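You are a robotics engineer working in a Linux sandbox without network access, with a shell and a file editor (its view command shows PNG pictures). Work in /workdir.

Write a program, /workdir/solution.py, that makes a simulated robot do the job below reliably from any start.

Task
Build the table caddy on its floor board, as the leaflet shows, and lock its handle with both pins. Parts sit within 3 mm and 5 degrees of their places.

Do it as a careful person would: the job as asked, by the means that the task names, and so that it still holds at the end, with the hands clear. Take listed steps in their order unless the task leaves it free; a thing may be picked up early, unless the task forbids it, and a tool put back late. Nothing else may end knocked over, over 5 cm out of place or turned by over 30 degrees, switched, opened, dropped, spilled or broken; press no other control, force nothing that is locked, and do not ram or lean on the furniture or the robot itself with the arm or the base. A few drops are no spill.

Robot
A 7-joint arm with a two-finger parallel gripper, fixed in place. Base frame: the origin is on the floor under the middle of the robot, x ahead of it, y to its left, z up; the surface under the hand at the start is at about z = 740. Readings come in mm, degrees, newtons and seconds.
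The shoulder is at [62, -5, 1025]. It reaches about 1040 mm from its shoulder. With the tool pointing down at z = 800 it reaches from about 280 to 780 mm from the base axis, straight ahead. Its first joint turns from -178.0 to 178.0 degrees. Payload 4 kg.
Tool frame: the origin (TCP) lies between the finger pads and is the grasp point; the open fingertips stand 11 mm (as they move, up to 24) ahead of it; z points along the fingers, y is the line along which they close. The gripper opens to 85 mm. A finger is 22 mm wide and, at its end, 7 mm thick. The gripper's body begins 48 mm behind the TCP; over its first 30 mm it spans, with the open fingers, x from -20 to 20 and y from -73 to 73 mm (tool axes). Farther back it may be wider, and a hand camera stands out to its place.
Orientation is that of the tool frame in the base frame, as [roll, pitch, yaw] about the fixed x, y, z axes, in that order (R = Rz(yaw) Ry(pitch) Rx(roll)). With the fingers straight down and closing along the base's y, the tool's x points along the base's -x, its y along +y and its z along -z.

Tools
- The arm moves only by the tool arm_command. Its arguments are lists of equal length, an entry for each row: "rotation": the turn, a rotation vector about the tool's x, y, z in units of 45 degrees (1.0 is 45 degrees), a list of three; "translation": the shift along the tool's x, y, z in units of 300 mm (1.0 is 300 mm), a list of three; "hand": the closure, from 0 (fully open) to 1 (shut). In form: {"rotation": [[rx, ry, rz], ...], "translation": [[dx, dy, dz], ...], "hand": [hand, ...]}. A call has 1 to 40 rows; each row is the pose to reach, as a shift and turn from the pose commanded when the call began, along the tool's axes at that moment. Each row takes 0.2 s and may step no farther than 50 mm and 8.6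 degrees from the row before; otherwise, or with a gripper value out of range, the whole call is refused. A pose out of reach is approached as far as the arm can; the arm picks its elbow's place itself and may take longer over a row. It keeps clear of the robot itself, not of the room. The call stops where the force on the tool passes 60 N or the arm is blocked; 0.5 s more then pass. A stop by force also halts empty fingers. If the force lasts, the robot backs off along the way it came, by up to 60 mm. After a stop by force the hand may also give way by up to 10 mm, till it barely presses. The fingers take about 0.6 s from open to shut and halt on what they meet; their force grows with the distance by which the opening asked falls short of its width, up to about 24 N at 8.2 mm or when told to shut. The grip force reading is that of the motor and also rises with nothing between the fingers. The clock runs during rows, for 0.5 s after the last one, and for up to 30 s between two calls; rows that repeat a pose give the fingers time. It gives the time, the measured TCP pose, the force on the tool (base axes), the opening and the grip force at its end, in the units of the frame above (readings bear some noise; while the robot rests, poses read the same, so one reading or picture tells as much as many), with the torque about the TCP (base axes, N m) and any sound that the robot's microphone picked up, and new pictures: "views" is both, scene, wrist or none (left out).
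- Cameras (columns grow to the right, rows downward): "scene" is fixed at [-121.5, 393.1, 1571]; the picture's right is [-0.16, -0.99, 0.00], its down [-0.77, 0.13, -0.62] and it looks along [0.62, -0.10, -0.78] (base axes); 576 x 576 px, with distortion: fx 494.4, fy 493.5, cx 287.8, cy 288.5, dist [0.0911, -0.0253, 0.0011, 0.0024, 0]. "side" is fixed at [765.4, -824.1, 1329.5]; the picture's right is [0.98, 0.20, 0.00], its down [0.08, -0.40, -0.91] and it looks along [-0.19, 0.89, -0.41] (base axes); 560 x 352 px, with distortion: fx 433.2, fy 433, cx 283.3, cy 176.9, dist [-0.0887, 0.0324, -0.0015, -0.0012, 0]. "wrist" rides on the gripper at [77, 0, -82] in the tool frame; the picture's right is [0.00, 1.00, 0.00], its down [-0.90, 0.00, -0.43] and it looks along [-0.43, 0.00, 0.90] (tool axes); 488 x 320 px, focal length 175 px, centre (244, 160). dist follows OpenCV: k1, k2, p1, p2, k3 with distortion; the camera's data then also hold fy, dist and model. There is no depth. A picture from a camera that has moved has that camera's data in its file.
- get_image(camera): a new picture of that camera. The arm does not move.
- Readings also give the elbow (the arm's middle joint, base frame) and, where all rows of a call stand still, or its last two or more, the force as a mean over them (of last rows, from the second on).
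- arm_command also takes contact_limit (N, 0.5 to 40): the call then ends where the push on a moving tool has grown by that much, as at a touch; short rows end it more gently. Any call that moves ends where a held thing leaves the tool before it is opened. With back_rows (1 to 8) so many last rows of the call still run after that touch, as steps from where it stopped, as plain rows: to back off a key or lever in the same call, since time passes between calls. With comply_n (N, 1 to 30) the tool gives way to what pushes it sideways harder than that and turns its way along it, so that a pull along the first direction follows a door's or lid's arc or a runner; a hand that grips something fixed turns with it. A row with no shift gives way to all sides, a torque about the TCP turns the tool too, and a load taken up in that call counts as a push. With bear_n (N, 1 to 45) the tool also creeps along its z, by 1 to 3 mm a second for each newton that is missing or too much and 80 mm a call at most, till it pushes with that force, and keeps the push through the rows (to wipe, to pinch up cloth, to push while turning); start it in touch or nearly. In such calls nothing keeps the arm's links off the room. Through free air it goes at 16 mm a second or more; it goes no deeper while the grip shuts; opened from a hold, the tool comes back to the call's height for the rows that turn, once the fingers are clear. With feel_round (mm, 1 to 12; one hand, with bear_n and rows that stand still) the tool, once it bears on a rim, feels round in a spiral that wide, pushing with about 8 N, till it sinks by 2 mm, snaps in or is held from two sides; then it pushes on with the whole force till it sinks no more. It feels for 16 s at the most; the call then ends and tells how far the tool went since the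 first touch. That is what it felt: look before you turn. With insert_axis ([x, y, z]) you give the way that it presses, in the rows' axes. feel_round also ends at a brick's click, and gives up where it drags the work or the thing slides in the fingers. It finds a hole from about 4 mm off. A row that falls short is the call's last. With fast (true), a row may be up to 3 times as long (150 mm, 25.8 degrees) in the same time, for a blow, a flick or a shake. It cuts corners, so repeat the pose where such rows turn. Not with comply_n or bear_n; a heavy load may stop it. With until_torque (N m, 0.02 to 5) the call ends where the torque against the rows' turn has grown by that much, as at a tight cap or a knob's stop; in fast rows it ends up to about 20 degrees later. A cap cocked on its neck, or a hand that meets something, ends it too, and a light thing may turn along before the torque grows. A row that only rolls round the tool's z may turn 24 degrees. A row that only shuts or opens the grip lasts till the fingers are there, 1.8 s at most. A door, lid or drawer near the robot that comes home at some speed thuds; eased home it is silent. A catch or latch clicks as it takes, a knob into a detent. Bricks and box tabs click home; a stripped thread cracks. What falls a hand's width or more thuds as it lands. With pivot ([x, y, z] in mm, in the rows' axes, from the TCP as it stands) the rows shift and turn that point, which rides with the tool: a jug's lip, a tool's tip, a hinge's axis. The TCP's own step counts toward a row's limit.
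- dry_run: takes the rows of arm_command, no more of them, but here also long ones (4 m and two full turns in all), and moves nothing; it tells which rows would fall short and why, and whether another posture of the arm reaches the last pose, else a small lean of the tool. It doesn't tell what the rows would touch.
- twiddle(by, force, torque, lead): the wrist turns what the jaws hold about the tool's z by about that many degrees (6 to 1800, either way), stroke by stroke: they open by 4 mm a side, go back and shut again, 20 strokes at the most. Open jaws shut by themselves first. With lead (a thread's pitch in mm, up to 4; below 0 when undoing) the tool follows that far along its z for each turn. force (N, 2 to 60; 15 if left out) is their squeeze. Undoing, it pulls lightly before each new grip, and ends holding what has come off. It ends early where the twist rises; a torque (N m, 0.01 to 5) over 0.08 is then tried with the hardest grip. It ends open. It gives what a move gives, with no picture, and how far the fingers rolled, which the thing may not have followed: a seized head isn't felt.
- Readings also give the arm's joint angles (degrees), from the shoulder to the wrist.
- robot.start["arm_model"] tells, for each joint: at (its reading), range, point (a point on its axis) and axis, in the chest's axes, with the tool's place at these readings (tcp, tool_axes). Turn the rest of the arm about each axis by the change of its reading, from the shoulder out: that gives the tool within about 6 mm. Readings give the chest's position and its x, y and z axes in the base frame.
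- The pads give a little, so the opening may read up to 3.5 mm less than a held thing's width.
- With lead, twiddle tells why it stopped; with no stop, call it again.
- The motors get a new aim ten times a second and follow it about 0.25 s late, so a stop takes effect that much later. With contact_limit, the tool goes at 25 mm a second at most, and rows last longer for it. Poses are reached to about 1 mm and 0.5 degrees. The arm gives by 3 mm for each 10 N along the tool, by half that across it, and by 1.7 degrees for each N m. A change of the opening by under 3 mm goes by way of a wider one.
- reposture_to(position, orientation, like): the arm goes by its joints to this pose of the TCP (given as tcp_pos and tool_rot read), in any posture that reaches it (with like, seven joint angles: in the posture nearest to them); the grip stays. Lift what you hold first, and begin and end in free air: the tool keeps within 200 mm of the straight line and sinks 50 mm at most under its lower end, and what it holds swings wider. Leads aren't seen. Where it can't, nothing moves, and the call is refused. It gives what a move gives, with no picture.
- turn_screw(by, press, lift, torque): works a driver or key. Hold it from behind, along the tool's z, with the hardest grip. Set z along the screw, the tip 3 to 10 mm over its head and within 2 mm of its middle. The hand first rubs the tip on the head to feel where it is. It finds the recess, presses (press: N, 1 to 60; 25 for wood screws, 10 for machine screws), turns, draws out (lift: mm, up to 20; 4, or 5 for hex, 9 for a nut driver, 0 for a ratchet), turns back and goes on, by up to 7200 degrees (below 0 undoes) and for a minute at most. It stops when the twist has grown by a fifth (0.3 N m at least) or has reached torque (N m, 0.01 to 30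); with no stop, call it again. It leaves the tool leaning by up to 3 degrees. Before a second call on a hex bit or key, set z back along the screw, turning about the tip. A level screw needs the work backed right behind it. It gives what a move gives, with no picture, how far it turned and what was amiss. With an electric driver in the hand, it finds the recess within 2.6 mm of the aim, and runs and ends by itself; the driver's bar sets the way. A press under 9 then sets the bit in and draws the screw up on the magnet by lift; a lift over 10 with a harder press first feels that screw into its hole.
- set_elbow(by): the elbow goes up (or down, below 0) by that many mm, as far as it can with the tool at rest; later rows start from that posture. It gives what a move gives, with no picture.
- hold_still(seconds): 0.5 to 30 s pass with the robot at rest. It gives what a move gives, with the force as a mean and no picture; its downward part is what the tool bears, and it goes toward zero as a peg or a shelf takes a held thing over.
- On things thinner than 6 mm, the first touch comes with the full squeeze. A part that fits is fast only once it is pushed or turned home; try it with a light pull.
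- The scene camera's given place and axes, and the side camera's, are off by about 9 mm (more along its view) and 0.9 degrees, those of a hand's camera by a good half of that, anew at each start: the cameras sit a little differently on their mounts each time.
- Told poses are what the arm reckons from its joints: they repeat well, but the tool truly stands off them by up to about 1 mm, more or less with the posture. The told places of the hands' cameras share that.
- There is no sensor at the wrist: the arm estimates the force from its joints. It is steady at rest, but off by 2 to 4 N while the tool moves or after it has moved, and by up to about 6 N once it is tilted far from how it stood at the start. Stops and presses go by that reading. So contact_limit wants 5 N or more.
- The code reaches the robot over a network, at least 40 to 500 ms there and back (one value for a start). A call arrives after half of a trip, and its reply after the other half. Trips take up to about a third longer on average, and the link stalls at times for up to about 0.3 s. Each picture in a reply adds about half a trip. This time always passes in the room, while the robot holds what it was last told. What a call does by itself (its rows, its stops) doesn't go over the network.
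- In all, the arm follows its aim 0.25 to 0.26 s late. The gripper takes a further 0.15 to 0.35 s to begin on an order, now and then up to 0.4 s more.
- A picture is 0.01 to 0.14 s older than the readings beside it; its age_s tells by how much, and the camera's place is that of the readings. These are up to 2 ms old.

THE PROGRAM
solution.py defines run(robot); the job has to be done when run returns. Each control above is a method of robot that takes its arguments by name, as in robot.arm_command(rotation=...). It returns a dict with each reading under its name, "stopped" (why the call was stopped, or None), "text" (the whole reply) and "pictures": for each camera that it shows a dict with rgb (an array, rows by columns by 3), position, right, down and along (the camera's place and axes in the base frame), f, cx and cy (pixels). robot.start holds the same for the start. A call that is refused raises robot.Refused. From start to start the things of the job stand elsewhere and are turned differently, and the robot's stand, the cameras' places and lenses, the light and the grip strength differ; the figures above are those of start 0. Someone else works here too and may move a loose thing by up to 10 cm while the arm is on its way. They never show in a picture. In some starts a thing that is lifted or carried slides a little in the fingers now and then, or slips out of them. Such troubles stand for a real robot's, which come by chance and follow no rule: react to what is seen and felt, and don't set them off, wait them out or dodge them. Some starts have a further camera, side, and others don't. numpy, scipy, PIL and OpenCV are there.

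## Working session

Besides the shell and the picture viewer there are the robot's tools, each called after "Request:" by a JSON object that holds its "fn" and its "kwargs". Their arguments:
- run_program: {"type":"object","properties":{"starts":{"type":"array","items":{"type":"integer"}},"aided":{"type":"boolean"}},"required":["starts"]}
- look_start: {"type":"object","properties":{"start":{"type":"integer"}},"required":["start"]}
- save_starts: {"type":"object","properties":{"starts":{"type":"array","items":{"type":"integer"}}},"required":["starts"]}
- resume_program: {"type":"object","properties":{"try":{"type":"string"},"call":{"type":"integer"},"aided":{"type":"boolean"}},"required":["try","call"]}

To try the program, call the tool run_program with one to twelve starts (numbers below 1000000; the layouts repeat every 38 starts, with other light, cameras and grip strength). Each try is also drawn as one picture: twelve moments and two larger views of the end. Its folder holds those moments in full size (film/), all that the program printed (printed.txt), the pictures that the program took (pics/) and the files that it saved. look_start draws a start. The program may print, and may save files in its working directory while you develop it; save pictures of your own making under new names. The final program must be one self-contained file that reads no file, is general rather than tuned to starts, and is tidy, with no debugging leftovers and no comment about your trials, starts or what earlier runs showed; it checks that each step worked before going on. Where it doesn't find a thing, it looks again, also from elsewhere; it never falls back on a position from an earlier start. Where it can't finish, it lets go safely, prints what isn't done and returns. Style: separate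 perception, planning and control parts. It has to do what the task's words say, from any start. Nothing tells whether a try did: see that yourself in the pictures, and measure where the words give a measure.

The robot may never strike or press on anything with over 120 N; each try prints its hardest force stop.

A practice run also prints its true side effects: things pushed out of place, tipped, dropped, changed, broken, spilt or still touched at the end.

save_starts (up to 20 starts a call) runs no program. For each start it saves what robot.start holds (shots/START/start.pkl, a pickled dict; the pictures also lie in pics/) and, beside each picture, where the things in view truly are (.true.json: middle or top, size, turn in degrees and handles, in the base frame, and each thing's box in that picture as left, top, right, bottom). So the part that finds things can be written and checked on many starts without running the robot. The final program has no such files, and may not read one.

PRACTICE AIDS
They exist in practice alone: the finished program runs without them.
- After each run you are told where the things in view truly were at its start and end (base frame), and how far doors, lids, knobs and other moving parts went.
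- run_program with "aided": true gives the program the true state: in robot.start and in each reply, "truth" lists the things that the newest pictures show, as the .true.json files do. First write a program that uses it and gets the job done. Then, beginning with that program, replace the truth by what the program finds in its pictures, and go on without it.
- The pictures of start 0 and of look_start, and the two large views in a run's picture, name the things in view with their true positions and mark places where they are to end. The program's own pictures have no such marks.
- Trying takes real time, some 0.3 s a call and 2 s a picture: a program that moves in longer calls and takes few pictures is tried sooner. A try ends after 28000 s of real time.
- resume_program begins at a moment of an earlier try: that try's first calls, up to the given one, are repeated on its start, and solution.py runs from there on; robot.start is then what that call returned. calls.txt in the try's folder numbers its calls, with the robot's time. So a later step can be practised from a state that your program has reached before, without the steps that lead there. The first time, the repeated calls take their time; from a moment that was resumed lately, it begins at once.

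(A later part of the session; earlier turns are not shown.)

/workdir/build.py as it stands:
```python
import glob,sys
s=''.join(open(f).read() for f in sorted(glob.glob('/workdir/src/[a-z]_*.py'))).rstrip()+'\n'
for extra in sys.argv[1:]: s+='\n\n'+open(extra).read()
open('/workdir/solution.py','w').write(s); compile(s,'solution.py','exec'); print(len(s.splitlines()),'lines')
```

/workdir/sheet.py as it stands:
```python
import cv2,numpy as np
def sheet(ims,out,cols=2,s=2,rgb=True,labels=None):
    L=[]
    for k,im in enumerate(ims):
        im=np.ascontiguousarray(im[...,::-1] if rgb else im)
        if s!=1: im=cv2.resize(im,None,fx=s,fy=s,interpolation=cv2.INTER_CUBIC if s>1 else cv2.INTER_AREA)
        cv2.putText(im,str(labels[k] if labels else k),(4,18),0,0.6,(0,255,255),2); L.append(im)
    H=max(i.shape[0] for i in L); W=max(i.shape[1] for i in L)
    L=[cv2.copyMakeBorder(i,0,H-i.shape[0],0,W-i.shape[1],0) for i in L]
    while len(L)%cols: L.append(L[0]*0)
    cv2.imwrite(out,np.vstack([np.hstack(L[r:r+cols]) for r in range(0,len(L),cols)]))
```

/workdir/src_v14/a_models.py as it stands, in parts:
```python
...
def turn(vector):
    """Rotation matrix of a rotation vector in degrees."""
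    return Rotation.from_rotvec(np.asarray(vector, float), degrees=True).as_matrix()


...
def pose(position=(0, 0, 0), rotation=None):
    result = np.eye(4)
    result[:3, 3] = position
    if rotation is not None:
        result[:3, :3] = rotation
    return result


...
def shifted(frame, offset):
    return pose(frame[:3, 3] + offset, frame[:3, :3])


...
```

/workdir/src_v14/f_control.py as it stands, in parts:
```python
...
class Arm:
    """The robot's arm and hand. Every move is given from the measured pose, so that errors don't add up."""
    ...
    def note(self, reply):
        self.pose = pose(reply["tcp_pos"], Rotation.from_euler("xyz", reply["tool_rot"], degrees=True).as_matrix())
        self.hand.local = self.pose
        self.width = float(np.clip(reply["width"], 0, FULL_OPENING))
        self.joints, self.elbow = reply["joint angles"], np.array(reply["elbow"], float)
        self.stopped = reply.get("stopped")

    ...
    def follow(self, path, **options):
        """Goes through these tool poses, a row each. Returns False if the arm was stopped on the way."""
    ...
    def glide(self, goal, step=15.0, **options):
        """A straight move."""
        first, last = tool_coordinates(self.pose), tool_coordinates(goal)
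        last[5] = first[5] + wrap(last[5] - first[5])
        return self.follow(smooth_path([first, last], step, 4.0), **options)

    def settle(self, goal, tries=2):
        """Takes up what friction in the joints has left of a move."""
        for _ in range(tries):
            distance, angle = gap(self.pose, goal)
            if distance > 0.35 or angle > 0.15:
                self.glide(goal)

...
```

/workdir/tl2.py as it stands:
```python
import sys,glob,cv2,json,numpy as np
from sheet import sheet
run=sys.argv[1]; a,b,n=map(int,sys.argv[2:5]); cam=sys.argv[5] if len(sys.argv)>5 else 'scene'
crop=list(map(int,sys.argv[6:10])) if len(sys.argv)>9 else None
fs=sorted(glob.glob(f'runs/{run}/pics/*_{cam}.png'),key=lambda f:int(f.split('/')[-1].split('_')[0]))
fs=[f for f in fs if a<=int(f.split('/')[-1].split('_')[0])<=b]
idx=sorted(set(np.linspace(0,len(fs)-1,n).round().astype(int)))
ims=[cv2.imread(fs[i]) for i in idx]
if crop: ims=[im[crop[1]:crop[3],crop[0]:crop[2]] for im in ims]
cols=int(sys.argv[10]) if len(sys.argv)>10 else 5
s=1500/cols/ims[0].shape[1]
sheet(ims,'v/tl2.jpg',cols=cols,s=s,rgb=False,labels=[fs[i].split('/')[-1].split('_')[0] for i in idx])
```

View /workdir/v/tl730.jpg

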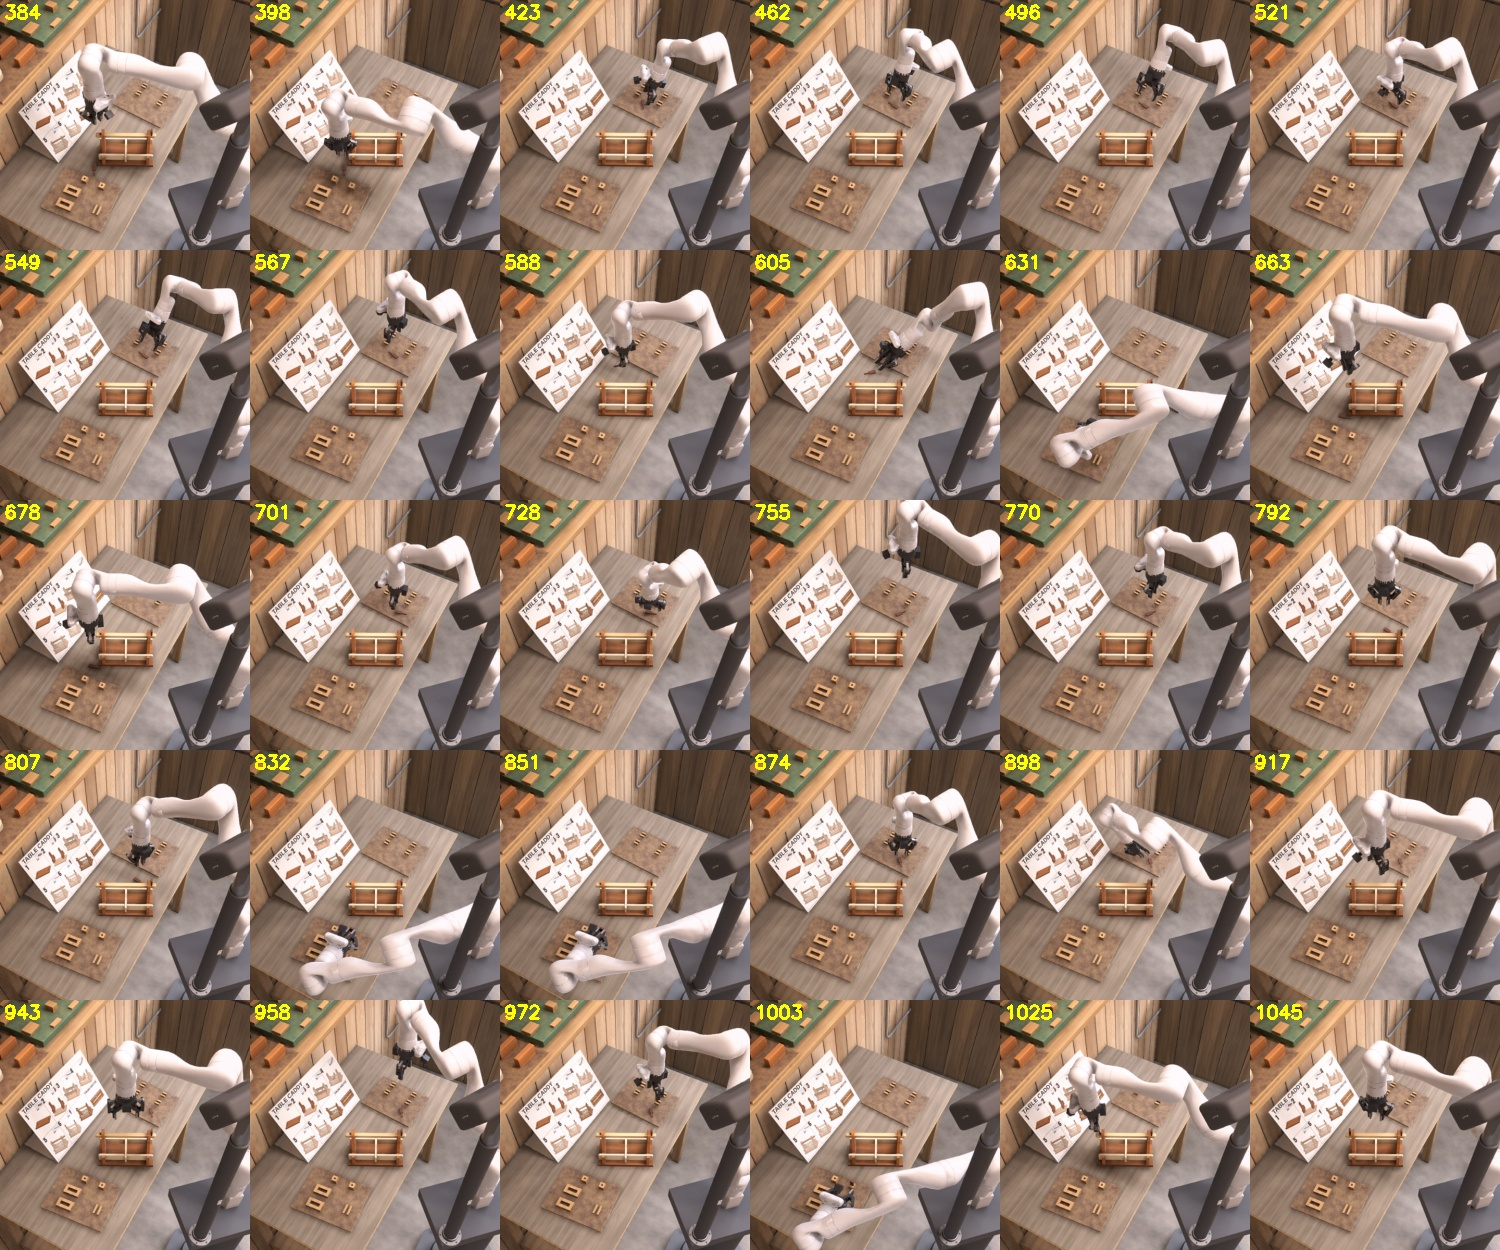

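```bash
cd /workdir && grep -n "class Station" -A48 src/e_plan.py; grep -n "SEAT_DEPTH\|HOLDER_DEPTH\|^PIN\b\|PIN =\|^LAP\|PIN_X\|HOLE" src/a_models.py; grep -n "^PIN = " -B1 -A5 src/a_models.py; grep -n "^BAR = " -B8 -A5 src/a_models.py
```

```text
192:class Station:
193-    """A place where a part can rest, and the straight way by which it gets there or leaves.
194-
195-    `depth` of the way's `run` lies inside a socket. The part starts on it tipped by the rotation vector `lean`.
196-    """
197-
198-    def __init__(self, local, parent=None, way_in=-Z, depth=0.0, run=None, cost=0.0, lean=(0, 0, 0)):
199-        self.local, self.parent, self.cost = local, parent, cost
200-        self.local_way, self.depth, self.lean = way_in, depth, lean
201-        self.run = depth + 22 if run is None else run
202-
203-    @property
204-    def frame(self):
205-        return self.parent.pose if self.parent else np.eye(4)
206-
207-    @property
208-    def pose(self):
209-        return self.frame @ self.local
210-
211-    @property
212-    def way_in(self):
213-        return self.frame[:3, :3] @ self.local_way
214-
215-    def short_of(self, distance):
216-        tipped = turn(np.multiply(self.lean, np.clip((distance - 6) / 10, 0, 1)))
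217-        return self.frame @ pose(self.local[:3, 3] - distance * tipped @ self.local_way, tipped @ self.local[:3, :3])
218-
219-    def twins(self, shape):
220-        return [Station(self.local @ twin, self.parent, self.local_way, self.depth, self.run, self.cost, self.lean)
221-                for twin in shape.twins]
222-
223-
224-def tool_coordinates(tool):
225-    """Position, swing away from pointing down, and turn about the vertical: six numbers that blend well."""
226-    axis = np.cross(-Z, tool[:3, 2])
227-    swing = unit(axis) * np.degrees(np.arctan2(np.linalg.norm(axis), -tool[2, 2]))
228-    return np.array([*tool[:3, 3], *swing[:2], bearing(turn(-swing) @ tool[:3, 0])])
229-
230-
231-def tool_poses(coordinates):
232-    """The tool poses for rows of these six numbers."""
233-    coordinates = np.asarray(coordinates)
234-    tools = np.tile(np.eye(4), (len(coordinates), 1, 1))
235-    tools[:, :3, 3] = coordinates[:, :3]
236-    tools[:, :3, :3] = turn(coordinates[:, 3:] * (1, 1, 0)) @ turn(coordinates[:, 3:] * Z) @ POINTING_DOWN
237-    return tools
238-
239-
240-def smooth_path(waypoints, step, turn_step=7.5):
169:HOLE_Z = 145.0         # the handle's axis above the floor
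172:LAP = 18.0             # the depth of each of two notches that cross
173:PIN_X = 106.0          # pin holes from the middle of the handle bar
255:    edges += prism_edges(opening(0, HOLE_Z, 8.5, 8.5), 6)
257:    boxes = [Boxes.span((-20, 20), y, (1.8 - TENON, HOLE_Z - 8.5)), Boxes.span((-19, 19), (-4.5, 4.5), (-TENON, 0)),
259:             Boxes.span((-16.5, 16.5), y, (HOLE_Z + 8.5, 166)), Boxes.span((-10, 10), y, (166, END_TOP)),
260:             *both_sides((46.4, 56), y, (42, 59.8)), *both_sides((8.5, 20), y, (HOLE_Z - 8.5, 158.5))]
282:        rim = prism_edges(opening(side * PIN_X, 0, 3.3, 3.3), 8, pose(rotation=turn(X * 90)))
329:PIN = pin_shape()
354:HOLDER_DEPTH = {END_BOARD: TENON, RAIL: 12.0, DIVIDER: 12.0, PIN: PIN_SHANK}
366:    BAR: [flat(0, 0, HOLE_Z)],
367:    PIN: [flat(x, 0, 8, 90) for x in (-PIN_X, PIN_X)],
369:SEAT_DEPTH = {END_BOARD: TENON, RAIL: 2 * LAP, DIVIDER: 2 * LAP, PIN: PIN_SHANK}
328-BAR = bar_shape()
329:PIN = pin_shape()
330-LEAFLET = leaflet_shape()
331-
332-# In the leaflet's frame: the table top, and the wall shelf over it with whatever stands beyond the table's two ends.
333-TABLE_TOP = Boxes.span((-600, 600), (-400, 250), (-1, 1))
334-SURROUNDINGS = Boxes.join([Boxes.span((-900, 900), (-150, 300), (678, 850)),
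320-    edges = [edge for edge in edges if min(apply(inverse(leaning), edge[:2])[:, 1]) < 0]
321-    return Shape("paper", edges, [Boxes.span((-210, 210), (-0.5, 0.5), (0, LEAFLET_HEIGHT)).moved(leaning)])
322-
323-
324-FLOOR = floor_shape()
325-END_BOARD = end_board_shape()
326-RAIL = slat_shape(116, SLOT_X, 6.35, 4.35)
327-DIVIDER = slat_shape(56, RAIL_Y, 4.35, 0)
328:BAR = bar_shape()
329-PIN = pin_shape()
330-LEAFLET = leaflet_shape()
331-
332-# In the leaflet's frame: the table top, and the wall shelf over it with whatever stands beyond the table's two ends.
333-TABLE_TOP = Boxes.span((-600, 600), (-400, 250), (-1, 1))
```

```bash
cd /workdir && cat x_debug.py | head -90; grep -h -i "is_home\|short" runs/047_start71[0-9]/log.txt | grep -i pin | head -30
```

```text
import pickle, time, traceback, sys
np.set_printoptions(suppress=True,precision=2,linewidth=200)
_LOG=open('log.txt','w'); _D={'n':0,'truth':None,'t':0,'calls':0,'pics':0}
def _p(*a): print(f"[{_D['calls']:3d} {_D['t']:5.0f}]",*a,file=_LOG,flush=True)
def _p6(T): return np.r_[T[:3,3],turn_vector(T[:3,:3])]
class _Robot:
    def __init__(s,r): s.r=r; s.start=r.start; s.Refused=r.Refused
    def __getattr__(s,k):
        f=getattr(s.r,k)
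        def g(**kw):
            rep=f(**kw); _D['calls']+=1; _D['t']=rep.get('time',_D['t']) or _D['t']
            if rep.get('truth'): _D['truth']=rep['truth']
            if k!='get_image':
                _D['last']=rep
                snd=[l for l in rep['text'].splitlines() if 'sound' in l.lower() or 'heard' in l.lower() or 'leant' in l]
                if any('leant' in l for l in snd): print('LEANT',_D['calls'],snd)
                if rep.get('stopped') or snd or k=='set_elbow' or (k=='arm_command' and 'contact_limit' in kw): _p('   ',k,len(kw.get('hand',[])),np.array(rep['tcp_pos']),'F',np.array(rep['force']),'w',rep['width'],(rep.get('stopped') or '')[:45],np.array(rep['joint angles']) if k=='set_elbow' else '',snd or '')
            return rep
        return g
_NAMES={END_BOARD:'end board',RAIL:'side rail',DIVIDER:'short divider',BAR:'handle bar',PIN:'locking pin',FLOOR:'caddy floor'}
def _err(b):
    c=[t for t in _D['truth'] or [] if t['name']==_NAMES.get(b.shape)]
    if not c: return ''
    t=min(c,key=lambda t:np.linalg.norm(t['centre']-b.middle())); return f"err {np.round(b.middle()-t['centre'],1)} tilt {t['tilt']}"
def _overlay(views,bodies,scene,tag):
    ims=[]
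    for v in views[:3]:
        S=EdgeSamples(v,bodies,solids_of(scene.things())); s=2 if v.name=='wrist' else 4
        im=cv2.resize(v.rgb,None,fx=s,fy=s,interpolation=cv2.INTER_CUBIC)
        if S.count:
            off,con=S.measure(1.5)
            for p,o,c in zip(S.pixels,off,con):
                q=(p+0.5)*s-0.5; cv2.circle(im,(int(q[0]*16),int(q[1]*16)),12,(0,255,0) if abs(o)<0.7 and c>0.04 else (255,0,255),-1,cv2.LINE_AA,4)
        if v.name!='wrist':
            c=np.clip(v.project(bodies[-1].middle())[0],80,v.size-80).astype(int); im=im[(c[1]-80)*s:(c[1]+80)*s,(c[0]-70)*s:(c[0]+70)*s]
        ims.append(cv2.copyMakeBorder(im,0,max(0,640-im.shape[0]),0,0,0)[:640])
    cv2.imwrite(f"o{_D['calls']:03d}_{tag}.jpg",np.hstack(ims)[...,::-1],[1,88])
def _state(scene):
    B=[scene.hand,scene.grip,scene.floor,scene.leaflet,*scene.kits.values(),*scene.parts.values()]
    return dict(bodies={b.name:(b.local.copy(),b.parent.name if b.parent else None,b in scene.placed) for b in B},anchors={b.name:b.anchor for b in B},mounts={n:m.local.copy() for n,m in scene.mounts.items()},usual=scene.usual)
def _dump(scene,views,tag,extra):
    vs=[dict(name=v.name,png=cv2.imencode('.png',v.rgb)[1],told=v.told,focal=v.focal,centre=v.centre,dist=v.distortion,boxes=(v.robot_boxes.centre,v.robot_boxes.half,v.robot_boxes.axes)) for v in views]
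    pickle.dump(dict(state=_state(scene),views=vs,truth=_D['truth'],extra=extra),open(f"d{_D['calls']:03d}_{tag}.pkl",'wb'))
def _wrap(cls,name,pre=None,post=None):
    f=getattr(cls,name)
    def g(self,*a,**k):
        x=pre(self,*a,**k) if pre else None
        r=f(self,*a,**k)
        if post: post(self,x,r,*a,**k)
        return r
    setattr(cls,name,g)
def _sup(s,views,bodies): return ' '.join(f'{v.name[:2]}{a:.2f}/{n}' for v in views[:3] for a,n in [s.support([v],bodies)])
def _pre_up(s,b,views,*a,**k): _dump(s,views,'up',b.name); return b.pose
def _post_up(s,x,r,b,views,*a,**k):
    _p('follow_up',b.name,r,'moved',_p6(inverse(x)@b.pose),f'barx {s.bar.local[0,3]:.1f}' if s.bar.parent is s.floor else '',_sup(s,views,[b]),_err(b)); _overlay(views,s.family(b.lineage()[-1])[:-1]+[s.family(b.lineage()[-1])[-1]],s,'up')
def _pre_hold(s,b,views,*a,**k): _dump(s,views,'hold',b.name)
def _post_hold(s,x,r,b,views,*a,**k): _p('hold',b.name,r[0],'9.9' if r[1] else '0.0','UNCLEAR'*bool(r[2]),'slid',_p6(s.in_hand(b)@inverse(_D['anchor'])),_sup(s,views,[b]),_err(b)); _overlay(views,[b],s,'hold')
_wrap(Scene,'follow_up',_pre_up,_post_up); _wrap(Scene,'follow_hold',_pre_hold,_post_hold)
_wrap(Scene,'find',lambda s,b,views,*a,**k:_dump(s,views,'find',(b.name,a)) if _D['calls']>40 else None,lambda s,x,r,b,views,*a,**k:_p('find',b.name,r,_p6(b.pose),f'{s.support(views,[b])[0]:.2f}',_err(b)))
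def _desc(s,g,part): return f'{"ROUGH "*g.rough}w{g.width:.0f} tip{np.round(apply(g.tool,Z*fingertip(g.width)))} tilt{np.degrees(np.arccos(min(1,-(part@g.tool)[2,2]))):.0f}'
_wrap(Worker,'take',lambda s,part,g:_p('TAKE',part.name,_desc(s,g,part.pose)),lambda s,x,r,*a:(_D.update(anchor=s.held.anchor),_p('  taken w',s.arm.width,np.array(s.arm.joints))))
_wrap(Worker,'put',lambda s,st:_p('PUT',st.parent and st.parent.name,_p6(st.local),_desc(s,s.grasp,st.pose)))
_wrap(Worker,'enter_hole',lambda s,st:_p('ENTER',_p6(st.local),_desc(s,s.grasp,st.pose)))
_wrap(Worker,'push_home',lambda s,st:_p('HOME',round(s.to_go(st),1)))
_wrap(Worker,'straighten_arm',lambda s:_p('STRAIGHTEN',np.array(s.arm.joints)))
_wrap(Worker,'show_hold',lambda s,st:_p('SHOW'))
_wrap(Worker,'seek',lambda s,b,*a:_p('SEEK',b.name,b.middle()))
_wrap(Worker,'views_around',lambda s,b:_p('EXAMINE',b))
_wrap(Worker,'lay_down',lambda s,st:_p('LAY',_p6(st.pose)))
_wrap(Job,'inspect',lambda s:_p('INSPECT'),lambda s,x,r:_p('  ',{n:np.round(_p6(p.local),1).tolist() for n,p in s.scene.parts.items()}))
_wrap(Worker,'push_in',None,lambda s,x,r,st,*a:_p('  pushed: short',round(s.to_go(st),1),'off',_p6(inverse(st.pose)@s.held.pose),np.array(s.arm.joints)))
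def _post_drag(s,x,r,views):
    w=s.floor.pose[:3,0]; tr=[t for t in _D['truth'] or [] if t['name']=='caddy floor']; _D['drag']=_D.get('drag',0)+min(r,20)*(r>1.5)
    _p('DRAG',round(r,1),'lean',[round(np.degrees(np.arcsin(p.local[0,2])),1) for p in s.family(s.floor) if p.shape is END_BOARD],'bar',_p6(inverse(s.floor.pose)@s.bar.pose)[:3],*([ 'true',round((tr[0]['centre']-s.floor.middle())@w,1),tr[0]['tilt'],[t['centre'][2] for t in _D['truth'] if t['name'] in('end board','handle bar')]] if tr else []))
_wrap(Scene,'follow_drag',None,_post_drag)
_ti=Trouble.__init__
def _tinit(s,*a): Exception.__init__(s,*a); _p('TROUBLE',*a); _D.setdefault('tr',[]).append(f"{_D['calls']}:{a[0][4:40]}")
Trouble.__init__=_tinit
_sd=Job.stand_down
def _sd2(s):
    _p(traceback.format_exc()); _sd(s)
Job.stand_down=_sd2
_run=run
def run(robot):
    t=time.process_time()
    try: _run(_Robot(robot))
    except Exception: _p(traceback.format_exc()); print(traceback.format_exc()[-300:])
    _p('cpu',time.process_time()-t); print('troubles:',len(_D.get('tr',[])),list(dict.fromkeys(_D.get('tr',[])))[:4],'t',_D['t'])
_wrap(Worker,'drag',lambda s,part,g,st:_p('DRAGPART',part.name,st.run,st.way_in,_desc(s,g,part.pose),part.middle()),lambda s,x,r,*a:_p('  dragged',s.arm.pose[:3,3]))
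```

```bash
cd /workdir && sed -n 165,180p src/a_models.py; sed -n 276,306p src/a_models.py; cat > pinstat.py <<'EOF'
import glob,re,collections
C=collections.Counter()
for f in sorted(glob.glob('runs/0[3-4]*_start*/log.txt')):
    L=open(f).read().splitlines(); cur=None
    for i,l in enumerate(L):
        if 'TAKE' in l: cur=l
        if 'PUT' in l: put=l
        m=re.search(r'pushed: short (\S+)',l)
        if m and cur and 'pin' in cur and 'bar' in put:
            s=float(m.group(1)); k='home' if -2.8<s<5 else 'through' if s<0 else 'part' if s<21 else 'rim'
            C[k]+=1
            if k=='part' :
                nxt=[x for x in L[i+1:i+8] if 'follow_up' in x or 'TROUBLE' in x][:1]
                print(f.split('/')[1],l[:90],'|',nxt[0][12:120] if nxt else '')
print(C)
EOF
python pinstat.py
```

```text
TABLE = Boxes.span((-2000, 2000), (-2000, 2000), (TABLE_Z - 50, TABLE_Z))
SLOT_X = 95.0          # end boards from the middle of the floor
RAIL_Y = 42.0          # side rails from the middle of the floor
RAIL_Z = 42.0          # middle of rails and divider above the floor
HOLE_Z = 145.0         # the handle's axis above the floor
END_TOP = 171.0
TENON = 15.4
LAP = 18.0             # the depth of each of two notches that cross
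PIN_X = 106.0          # pin holes from the middle of the handle bar
PIN_SHANK = 24.0
PIN_HEAD = 32.0
LEAFLET_LEAN = 28.5
LEAFLET_HEIGHT = 301.0


class Shape:


def bar_shape():
    """Origin in its middle; x is the long way and the pin holes run along z."""
    edges = post_edges([(5.3, 5.3, -124.9), (8, 8, -120), (8, 8, 120), (5.3, 5.3, 124.9)], pose(rotation=turn(Y * 90)))
    for side in (-1, 1):
        rim = prism_edges(opening(side * PIN_X, 0, 3.3, 3.3), 8, pose(rotation=turn(X * 90)))
        edges += [edge for edge in rim if abs(edge[0][2] - edge[1][2]) < 1]
    boxes = [Boxes.span((-120, 120), (-8, 8), (-8, 8)), Boxes.span((-124.9, 124.9), (-5.3, 5.3), (-5.3, 5.3))]
    return Shape("yellow", edges, boxes, [X, Y, Z])


def pin_shape():
    """Origin under the head; y is the thickness. Its edges are rounded, so it looks a little smaller than it is."""
    tip, taper = 0.3 - PIN_SHANK, 4 - PIN_SHANK
    edges = post_edges([(7.5, 3.5, 0.5), (7.5, 3.5, PIN_HEAD - 0.5)])
    edges += [edge for edge in post_edges([(1.4, 1.4, tip), (2.65, 2.65, taper), (2.65, 2.65, 0)])
              if min(edge[0][2], edge[1][2]) < -1]
    boxes = [Boxes.span((-7.5, 7.5), (-3.5, 3.5), (0.5, PIN_HEAD - 0.5)),
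             Boxes.span((-2.65, 2.65), (-2.65, 2.65), (taper, 0.5)), Boxes.span((-1.4, 1.4), (-1.4, 1.4), (tip, 0))]
    return Shape("dark", edges, boxes, [Z])


def parts_board_shape(holders, pockets=()):
    """Origin in the middle of the board's top.

    Holders are blocks (x, y, half x, half y, height); `pockets` has the half sizes of the first ones' hollows.
    """
    edges = post_edges([(105, 135, -9), (105, 135, 0)])
    boxes = [Boxes.span((-105, 105), (-135, 135), (-9, 0))]
    for (x, y, half_x, half_y, height), pocket in itertools.zip_longest(holders, pockets):
Counter({'home': 186, 'rim': 167, 'through': 3})
```

```bash
cd /workdir && cat > x_pin.py <<'EOF'
MODE = "push"
def run(robot):
    np.set_printoptions(suppress=True, precision=1, linewidth=200)
    arm = Arm(robot); arm.closure = 1.0
    def show(tag):
        r = robot.hold_still(seconds=0.5); arm.note(r)
        T = robot.get_image(camera="scene").get("truth") or []
        pin = max((t for t in T if t["name"] == "locking pin"), key=lambda t: t["centre"][2])
        print(tag, r["tcp_pos"], r["tool_rot"], r["force"], [(t["name"][:5], t["centre"], t["tilt"]) for t in T if t["name"] in ("caddy floor", "end board", "handle bar")], pin["centre"], pin["tilt"], pin["foot_top_z"])
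        return T, pin
    T, pin = show("start")
    bar = next(t for t in T if t["name"] == "handle bar")
    a = np.array([np.cos(np.radians(16)), np.sin(np.radians(16)), 0])
    mouth = np.array(bar["centre"]) + 106 * a + 8 * Z
    about = lambda deg, tool: pose(mouth) @ pose(rotation=turn(np.cross(Z, a) * deg)) @ pose(-mouth) @ tool
    pitch = -Rotation.from_matrix(arm.pose[:3, :3]).as_euler("xyz", degrees=True)[1]
    up = about(-(pitch - 19.6), arm.pose)
    arm.glide(up, step=6.0); show("upright")
    if MODE == "push":
        arm.glide(shifted(up, -(pin["centre"][2] - 913 + 6) * Z), step=5.0, contact_limit=9.0); show("pushed")
    arm.glide(shifted(up, (945 - pin["centre"][2]) * Z), step=6.0); show("drawn")
    arm.glide(shifted(up, (965 - pin["centre"][2]) * Z), step=6.0); show("higher")
EOF
python build.py x_pin.py
```

```text
2781 lines
```

Request:
{"fn": "resume_program", "kwargs": {"try": "048_start723", "call": 342, "aided": true}}

```text
start 723: the program ran to its end; ended at 646 s after 14 calls; force stops 0; side effects: caddy pin is still touched; caddy end does not stay where it was left; caddy side does not stay where it was left; caddy divider does not stay where it was left; caddy handle does not stay where it was left; caddy side does not stay where it was left; picture: runs/050_start723/film.png
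truly, at the start (base frame, mm): caddy floor middle [490.0, 497.0, 748.0], turned -164.0 degrees; end board middle [185.0, 759.0, 845.0], turned 52.0 degrees; side rail middle [640.0, 293.0, 767.0], turned 46.0 degrees; end board middle [236.0, 720.0, 845.0], turned 52.0 degrees; side rail middle [682.0, 253.0, 767.0], turned 46.0 degrees; short divider middle [129.0, 638.0, 767.0], turned -38.0 degrees; handle bar middle [413.0, 310.0, 754.0], turned 150.0 degrees; locking pin middle [223.0, 597.0, 779.0], turned -38.0 degrees; locking pin middle [272.0, 660.0, 779.0], turned -38.0 degrees; parts board middle [629.0, 304.0, 750.0], turned -44.0 degrees
truly, at the end (base frame, mm): caddy floor middle [491.0, 498.0, 748.0], turned -164.0 degrees; end board middle [585.0, 525.0, 883.0], turned 106.0 degrees; side rail middle [484.0, 539.0, 844.0], turned 16.0 degrees; end board middle [403.0, 471.0, 875.0], turned 106.0 degrees; side rail middle [507.0, 458.0, 844.0], turned 16.0 degrees; short divider middle [496.0, 498.0, 844.0], turned 106.0 degrees; handle bar middle [491.0, 496.0, 947.0], turned -164.0 degrees; locking pin middle [223.0, 596.0, 779.0], turned -38.0 degrees; locking pin middle [593.0, 526.0, 965.0], turned -164.0 degrees; caddy leaflet middle [648.0, 691.0, 873.0], turned -45.0 degrees; parts board middle [628.0, 305.0, 750.0], turned -44.0 degrees
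start [600.7, 528.2, 952.3] [-180.0, -23.8, 15.4] [1.8, 0.8, 0.4] [('caddy', [491.0, 498.0, 748.0], 0), ('end b', [582.0, 524.0, 834.0], 0), ('end b', [399.0, 473.0, 834.0], 0), ('handl', [490.0, 498.0, 901.0], 0)] [594.0, 526.0, 929.0] 7 [900.0, 957.0]
upright [596.9, 527.6, 952.9] [-179.8, -27.8, 15.3] [2.2, 0.4, -1.8] [('caddy', [491.0, 498.0, 748.0], 0), ('end b', [582.0, 523.0, 834.0], 0), ('end b', [399.0, 473.0, 834.0], 0), ('handl', [489.0, 498.0, 901.0], 0)] [592.0, 526.0, 929.0] 3 [901.0, 957.0]
pushed [598.3, 527.9, 936.8] [-179.8, -28.2, 15.4] [0.0, 0.4, 5.6] [('caddy', [491.0, 498.0, 748.0], 0), ('end b', [583.0, 524.0, 834.0], 1), ('end b', [400.0, 473.0, 834.0], 0), ('handl', [492.0, 498.0, 901.0], 0)] [594.0, 527.0, 913.0] 2 [885.0, 941.0]
drawn [598.1, 527.0, 962.4] [179.8, -27.8, 15.5] [0.8, 0.5, -3.2] [('caddy', [491.0, 498.0, 748.0], 0), ('end b', [586.0, 524.0, 858.0], 2), ('end b', [404.0, 470.0, 850.0], 2), ('handl', [492.0, 496.0, 922.0], 2)] [593.0, 526.0, 938.0] 2 [910.0, 967.0]
higher [597.2, 527.7, 989.3] [-179.8, -27.9, 15.3] [1.7, 0.6, -3.2] [('caddy', [491.0, 498.0, 748.0], 0), ('end b', [585.0, 525.0, 883.0], 2), ('end b', [403.0, 471.0, 876.0], 2), ('handl', [491.0, 496.0, 947.0], 2)] [593.0, 526.0, 965.0] 2 [937.0, 993.0]
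```

```bash
cd /workdir && python build.py && python tl2.py 048_start730 370 620 36 wrist 94 40 394 280 6
```

```text
2757 lines
```

View /workdir/v/tl2.jpg

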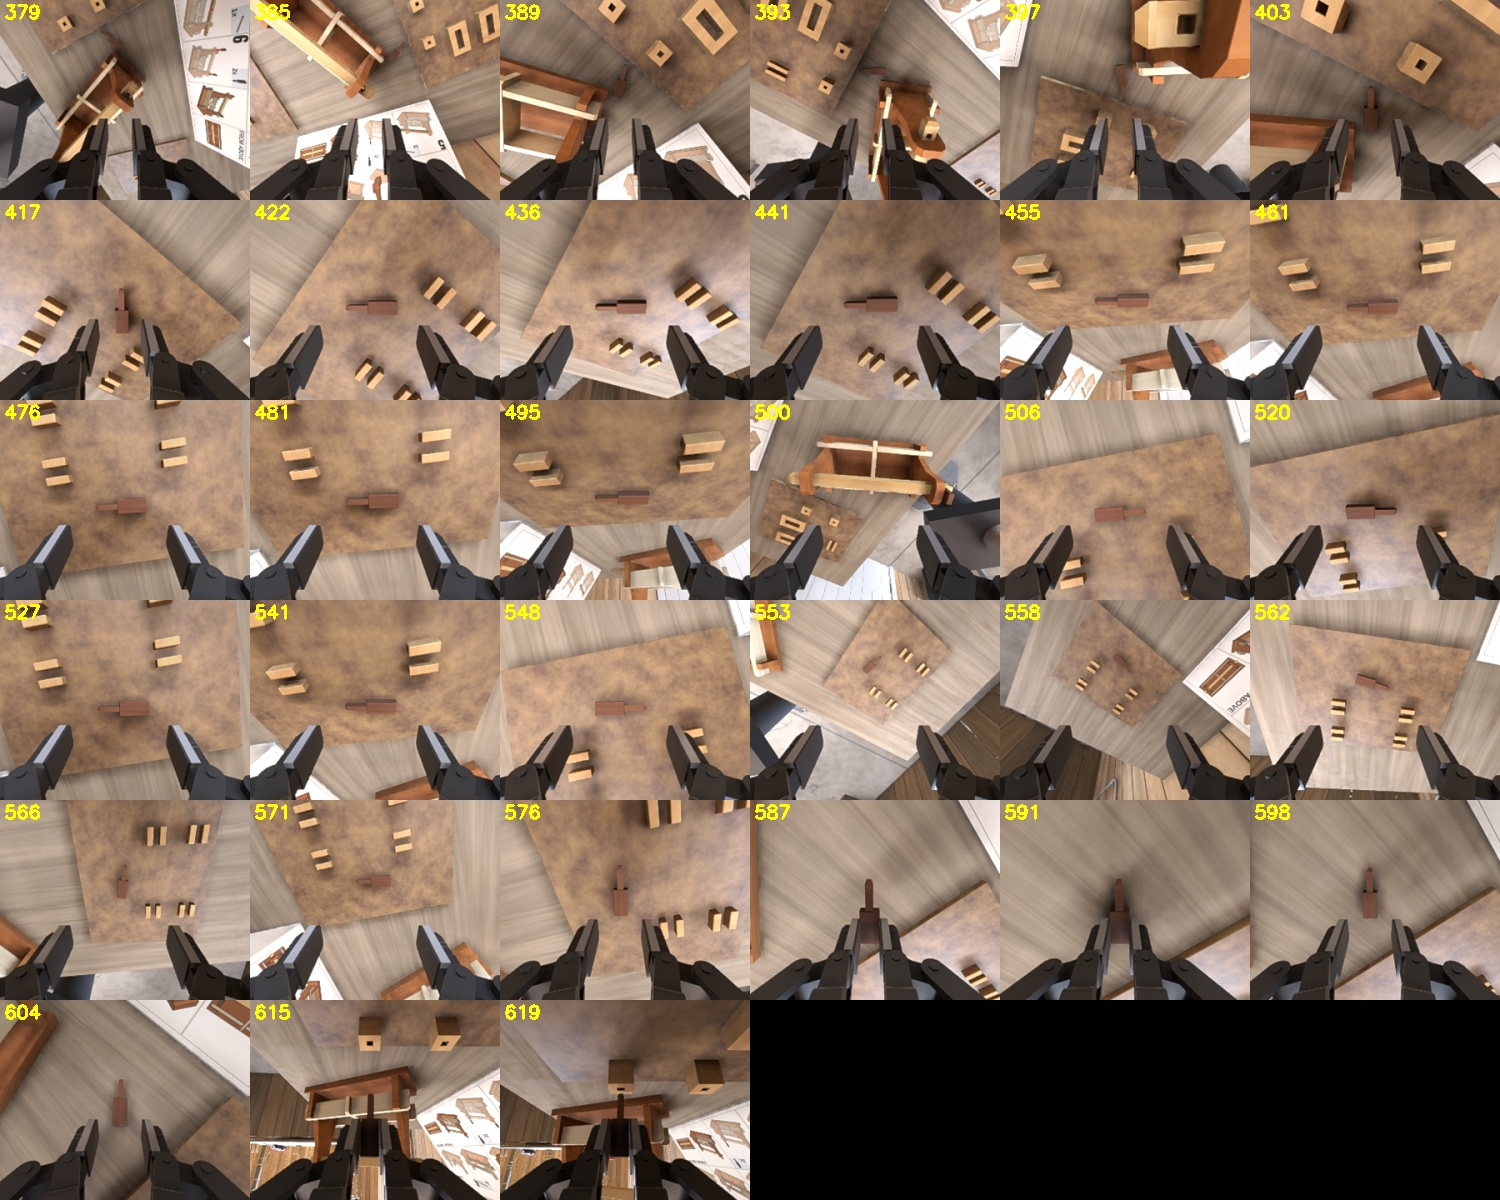

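```bash
cd /workdir && cat > x_pin.py <<'EOF'
def run(robot):
    np.set_printoptions(suppress=True, precision=1, linewidth=200)
    arm = Arm(robot); arm.closure = 1.0
    def show(tag):
        r = robot.hold_still(seconds=0.5); arm.note(r)
        T = robot.get_image(camera="scene").get("truth") or []
        pin = max((t for t in T if t["name"] == "locking pin"), key=lambda t: t["centre"][2])
        print(tag, [(t["name"][:1], t["centre"], t["tilt"]) for t in T if t["name"] in ("caddy floor", "end board", "handle bar")], pin["centre"], pin["tilt"])
        return T, pin
    T, pin = show("start")
    bar = next(t for t in T if t["name"] == "handle bar")
    a = np.array([np.cos(np.radians(16)), np.sin(np.radians(16)), 0])
    mouth = np.array(bar["centre"]) + 106 * a + 8 * Z
    about = lambda deg, tool: pose(mouth) @ pose(rotation=turn(np.cross(Z, a) * deg)) @ pose(-mouth) @ tool
    pitch = -Rotation.from_matrix(arm.pose[:3, :3]).as_euler("xyz", degrees=True)[1]
    seat = shifted(about(-(pitch - 19.6), arm.pose), -(pin["centre"][2] - 913) * Z)
    at = lambda d, deg: about(deg, shifted(seat, d * Z))
    def rock_out(begin):
        ds = np.arange(begin, 27, 0.5)
        arm.follow(at(d, 3 * np.sin(i * np.pi / 4)) for i, d in enumerate(ds))
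        show("rocked")
        arm.glide(at(32, 5), step=6.0); show("above")
    rock_out(16)
    arm.glide(at(25.5, 3), step=6.0); arm.settle(at(25.5, 3))
    arm.glide(at(16.5, 2), step=5.0, contact_limit=9.0); arm.glide(at(-6, 0), step=5.0, contact_limit=9.0)
    T, pin = show("pushed")
    rock_out(pin["centre"][2] - 913)
EOF
python build.py x_pin.py; grep -h "pushed: short" -B8 runs/04[4-7]_start*/log.txt >/dev/null; python - <<'EOF'
import glob,re,numpy as np
S=[]
for f in sorted(glob.glob('/workdir/runs/0[3-4]*_start*/log.txt')):
    cur=None
    for l in open(f):
        if 'TAKE' in l: cur=l
        if 'PUT' in l: put=l
        m=re.search(r'pushed: short (\S+)',l)
        if m and cur and 'pin' in cur: S.append((float(m.group(1)),'bar' in put))
S=np.array(S)
for k in (1,0): print(k,np.histogram(S[S[:,1]==k,0],[-9,-2.8,-1.5,0,1.5,2.5,5,16,21,22,23,24,25,26,28,40]))
EOF
```

```text
2786 lines
1 (array([  2,   5, 137,  41,   2,   2,   0,   0,   2,  11, 131,  13,   8,
         2,   0]), array([-9. , -2.8, -1.5,  0. ,  1.5,  2.5,  5. , 16. , 21. , 22. , 23. ,
       24. , 25. , 26. , 28. , 40. ]))
0 (array([0, 0, 2, 6, 5, 1, 0, 0, 0, 0, 0, 0, 0, 1, 0]), array([-9. , -2.8, -1.5,  0. ,  1.5,  2.5,  5. , 16. , 21. , 22. , 23. ,
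       24. , 25. , 26. , 28. , 40. ]))
```

Request:
{"fn": "resume_program", "kwargs": {"try": "048_start723", "call": 342, "aided": true}}

```text
start 723: the program ran to its end; ended at 669 s after 22 calls; force stops 0; side effects: caddy pin is still touched; picture: runs/051_start723/film.png
truly, at the start (base frame, mm): caddy floor middle [490.0, 497.0, 748.0], turned -164.0 degrees; end board middle [185.0, 759.0, 845.0], turned 52.0 degrees; side rail middle [640.0, 293.0, 767.0], turned 46.0 degrees; end board middle [236.0, 720.0, 845.0], turned 52.0 degrees; side rail middle [682.0, 253.0, 767.0], turned 46.0 degrees; short divider middle [129.0, 638.0, 767.0], turned -38.0 degrees; handle bar middle [413.0, 310.0, 754.0], turned 150.0 degrees; locking pin middle [223.0, 597.0, 779.0], turned -38.0 degrees; locking pin middle [272.0, 660.0, 779.0], turned -38.0 degrees; parts board middle [629.0, 304.0, 750.0], turned -44.0 degrees
truly, at the end (base frame, mm): caddy floor middle [491.0, 498.0, 748.0], turned -164.0 degrees; end board middle [583.0, 523.0, 834.0], turned 106.0 degrees; side rail middle [480.0, 538.0, 798.0], turned 16.0 degrees; end board middle [399.0, 472.0, 834.0], turned 106.0 degrees; side rail middle [502.0, 457.0, 798.0], turned 16.0 degrees; short divider middle [491.0, 498.0, 798.0], turned 106.0 degrees; handle bar middle [490.0, 497.0, 901.0], turned -164.0 degrees; locking pin middle [223.0, 596.0, 779.0], turned -38.0 degrees; locking pin middle [596.0, 527.0, 944.0], turned -164.0 degrees; caddy leaflet middle [648.0, 691.0, 873.0], turned -45.0 degrees; parts board middle [628.0, 305.0, 750.0], turned -44.0 degrees
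start [('c', [491.0, 498.0, 748.0], 0), ('e', [582.0, 524.0, 834.0], 0), ('e', [399.0, 473.0, 834.0], 0), ('h', [490.0, 498.0, 901.0], 0)] [594.0, 526.0, 929.0] 7
rocked [('c', [491.0, 498.0, 748.0], 0), ('e', [582.0, 523.0, 834.0], 0), ('e', [399.0, 473.0, 834.0], 0), ('h', [490.0, 498.0, 901.0], 0)] [592.0, 526.0, 939.0] 1
above [('c', [491.0, 498.0, 748.0], 0), ('e', [582.0, 523.0, 834.0], 0), ('e', [399.0, 473.0, 834.0], 0), ('h', [490.0, 498.0, 901.0], 0)] [595.0, 527.0, 945.0] 7
pushed [('c', [491.0, 498.0, 748.0], 0), ('e', [583.0, 524.0, 834.0], 0), ('e', [400.0, 473.0, 834.0], 0), ('h', [491.0, 498.0, 901.0], 0)] [593.0, 526.0, 913.0] 2
rocked [('c', [491.0, 498.0, 748.0], 0), ('e', [583.0, 523.0, 834.0], 0), ('e', [399.0, 472.0, 834.0], 0), ('h', [491.0, 497.0, 901.0], 0)] [592.0, 525.0, 934.0] 1
above [('c', [491.0, 498.0, 748.0], 0), ('e', [583.0, 523.0, 834.0], 0), ('e', [399.0, 472.0, 834.0], 0), ('h', [490.0, 497.0, 901.0], 0)] [596.0, 527.0, 944.0] 7
```

```bash
cd /workdir && python build.py && python tl2.py 048_start730 620 1040 42 wrist 94 40 394 280 7
```

```text
2757 lines
```

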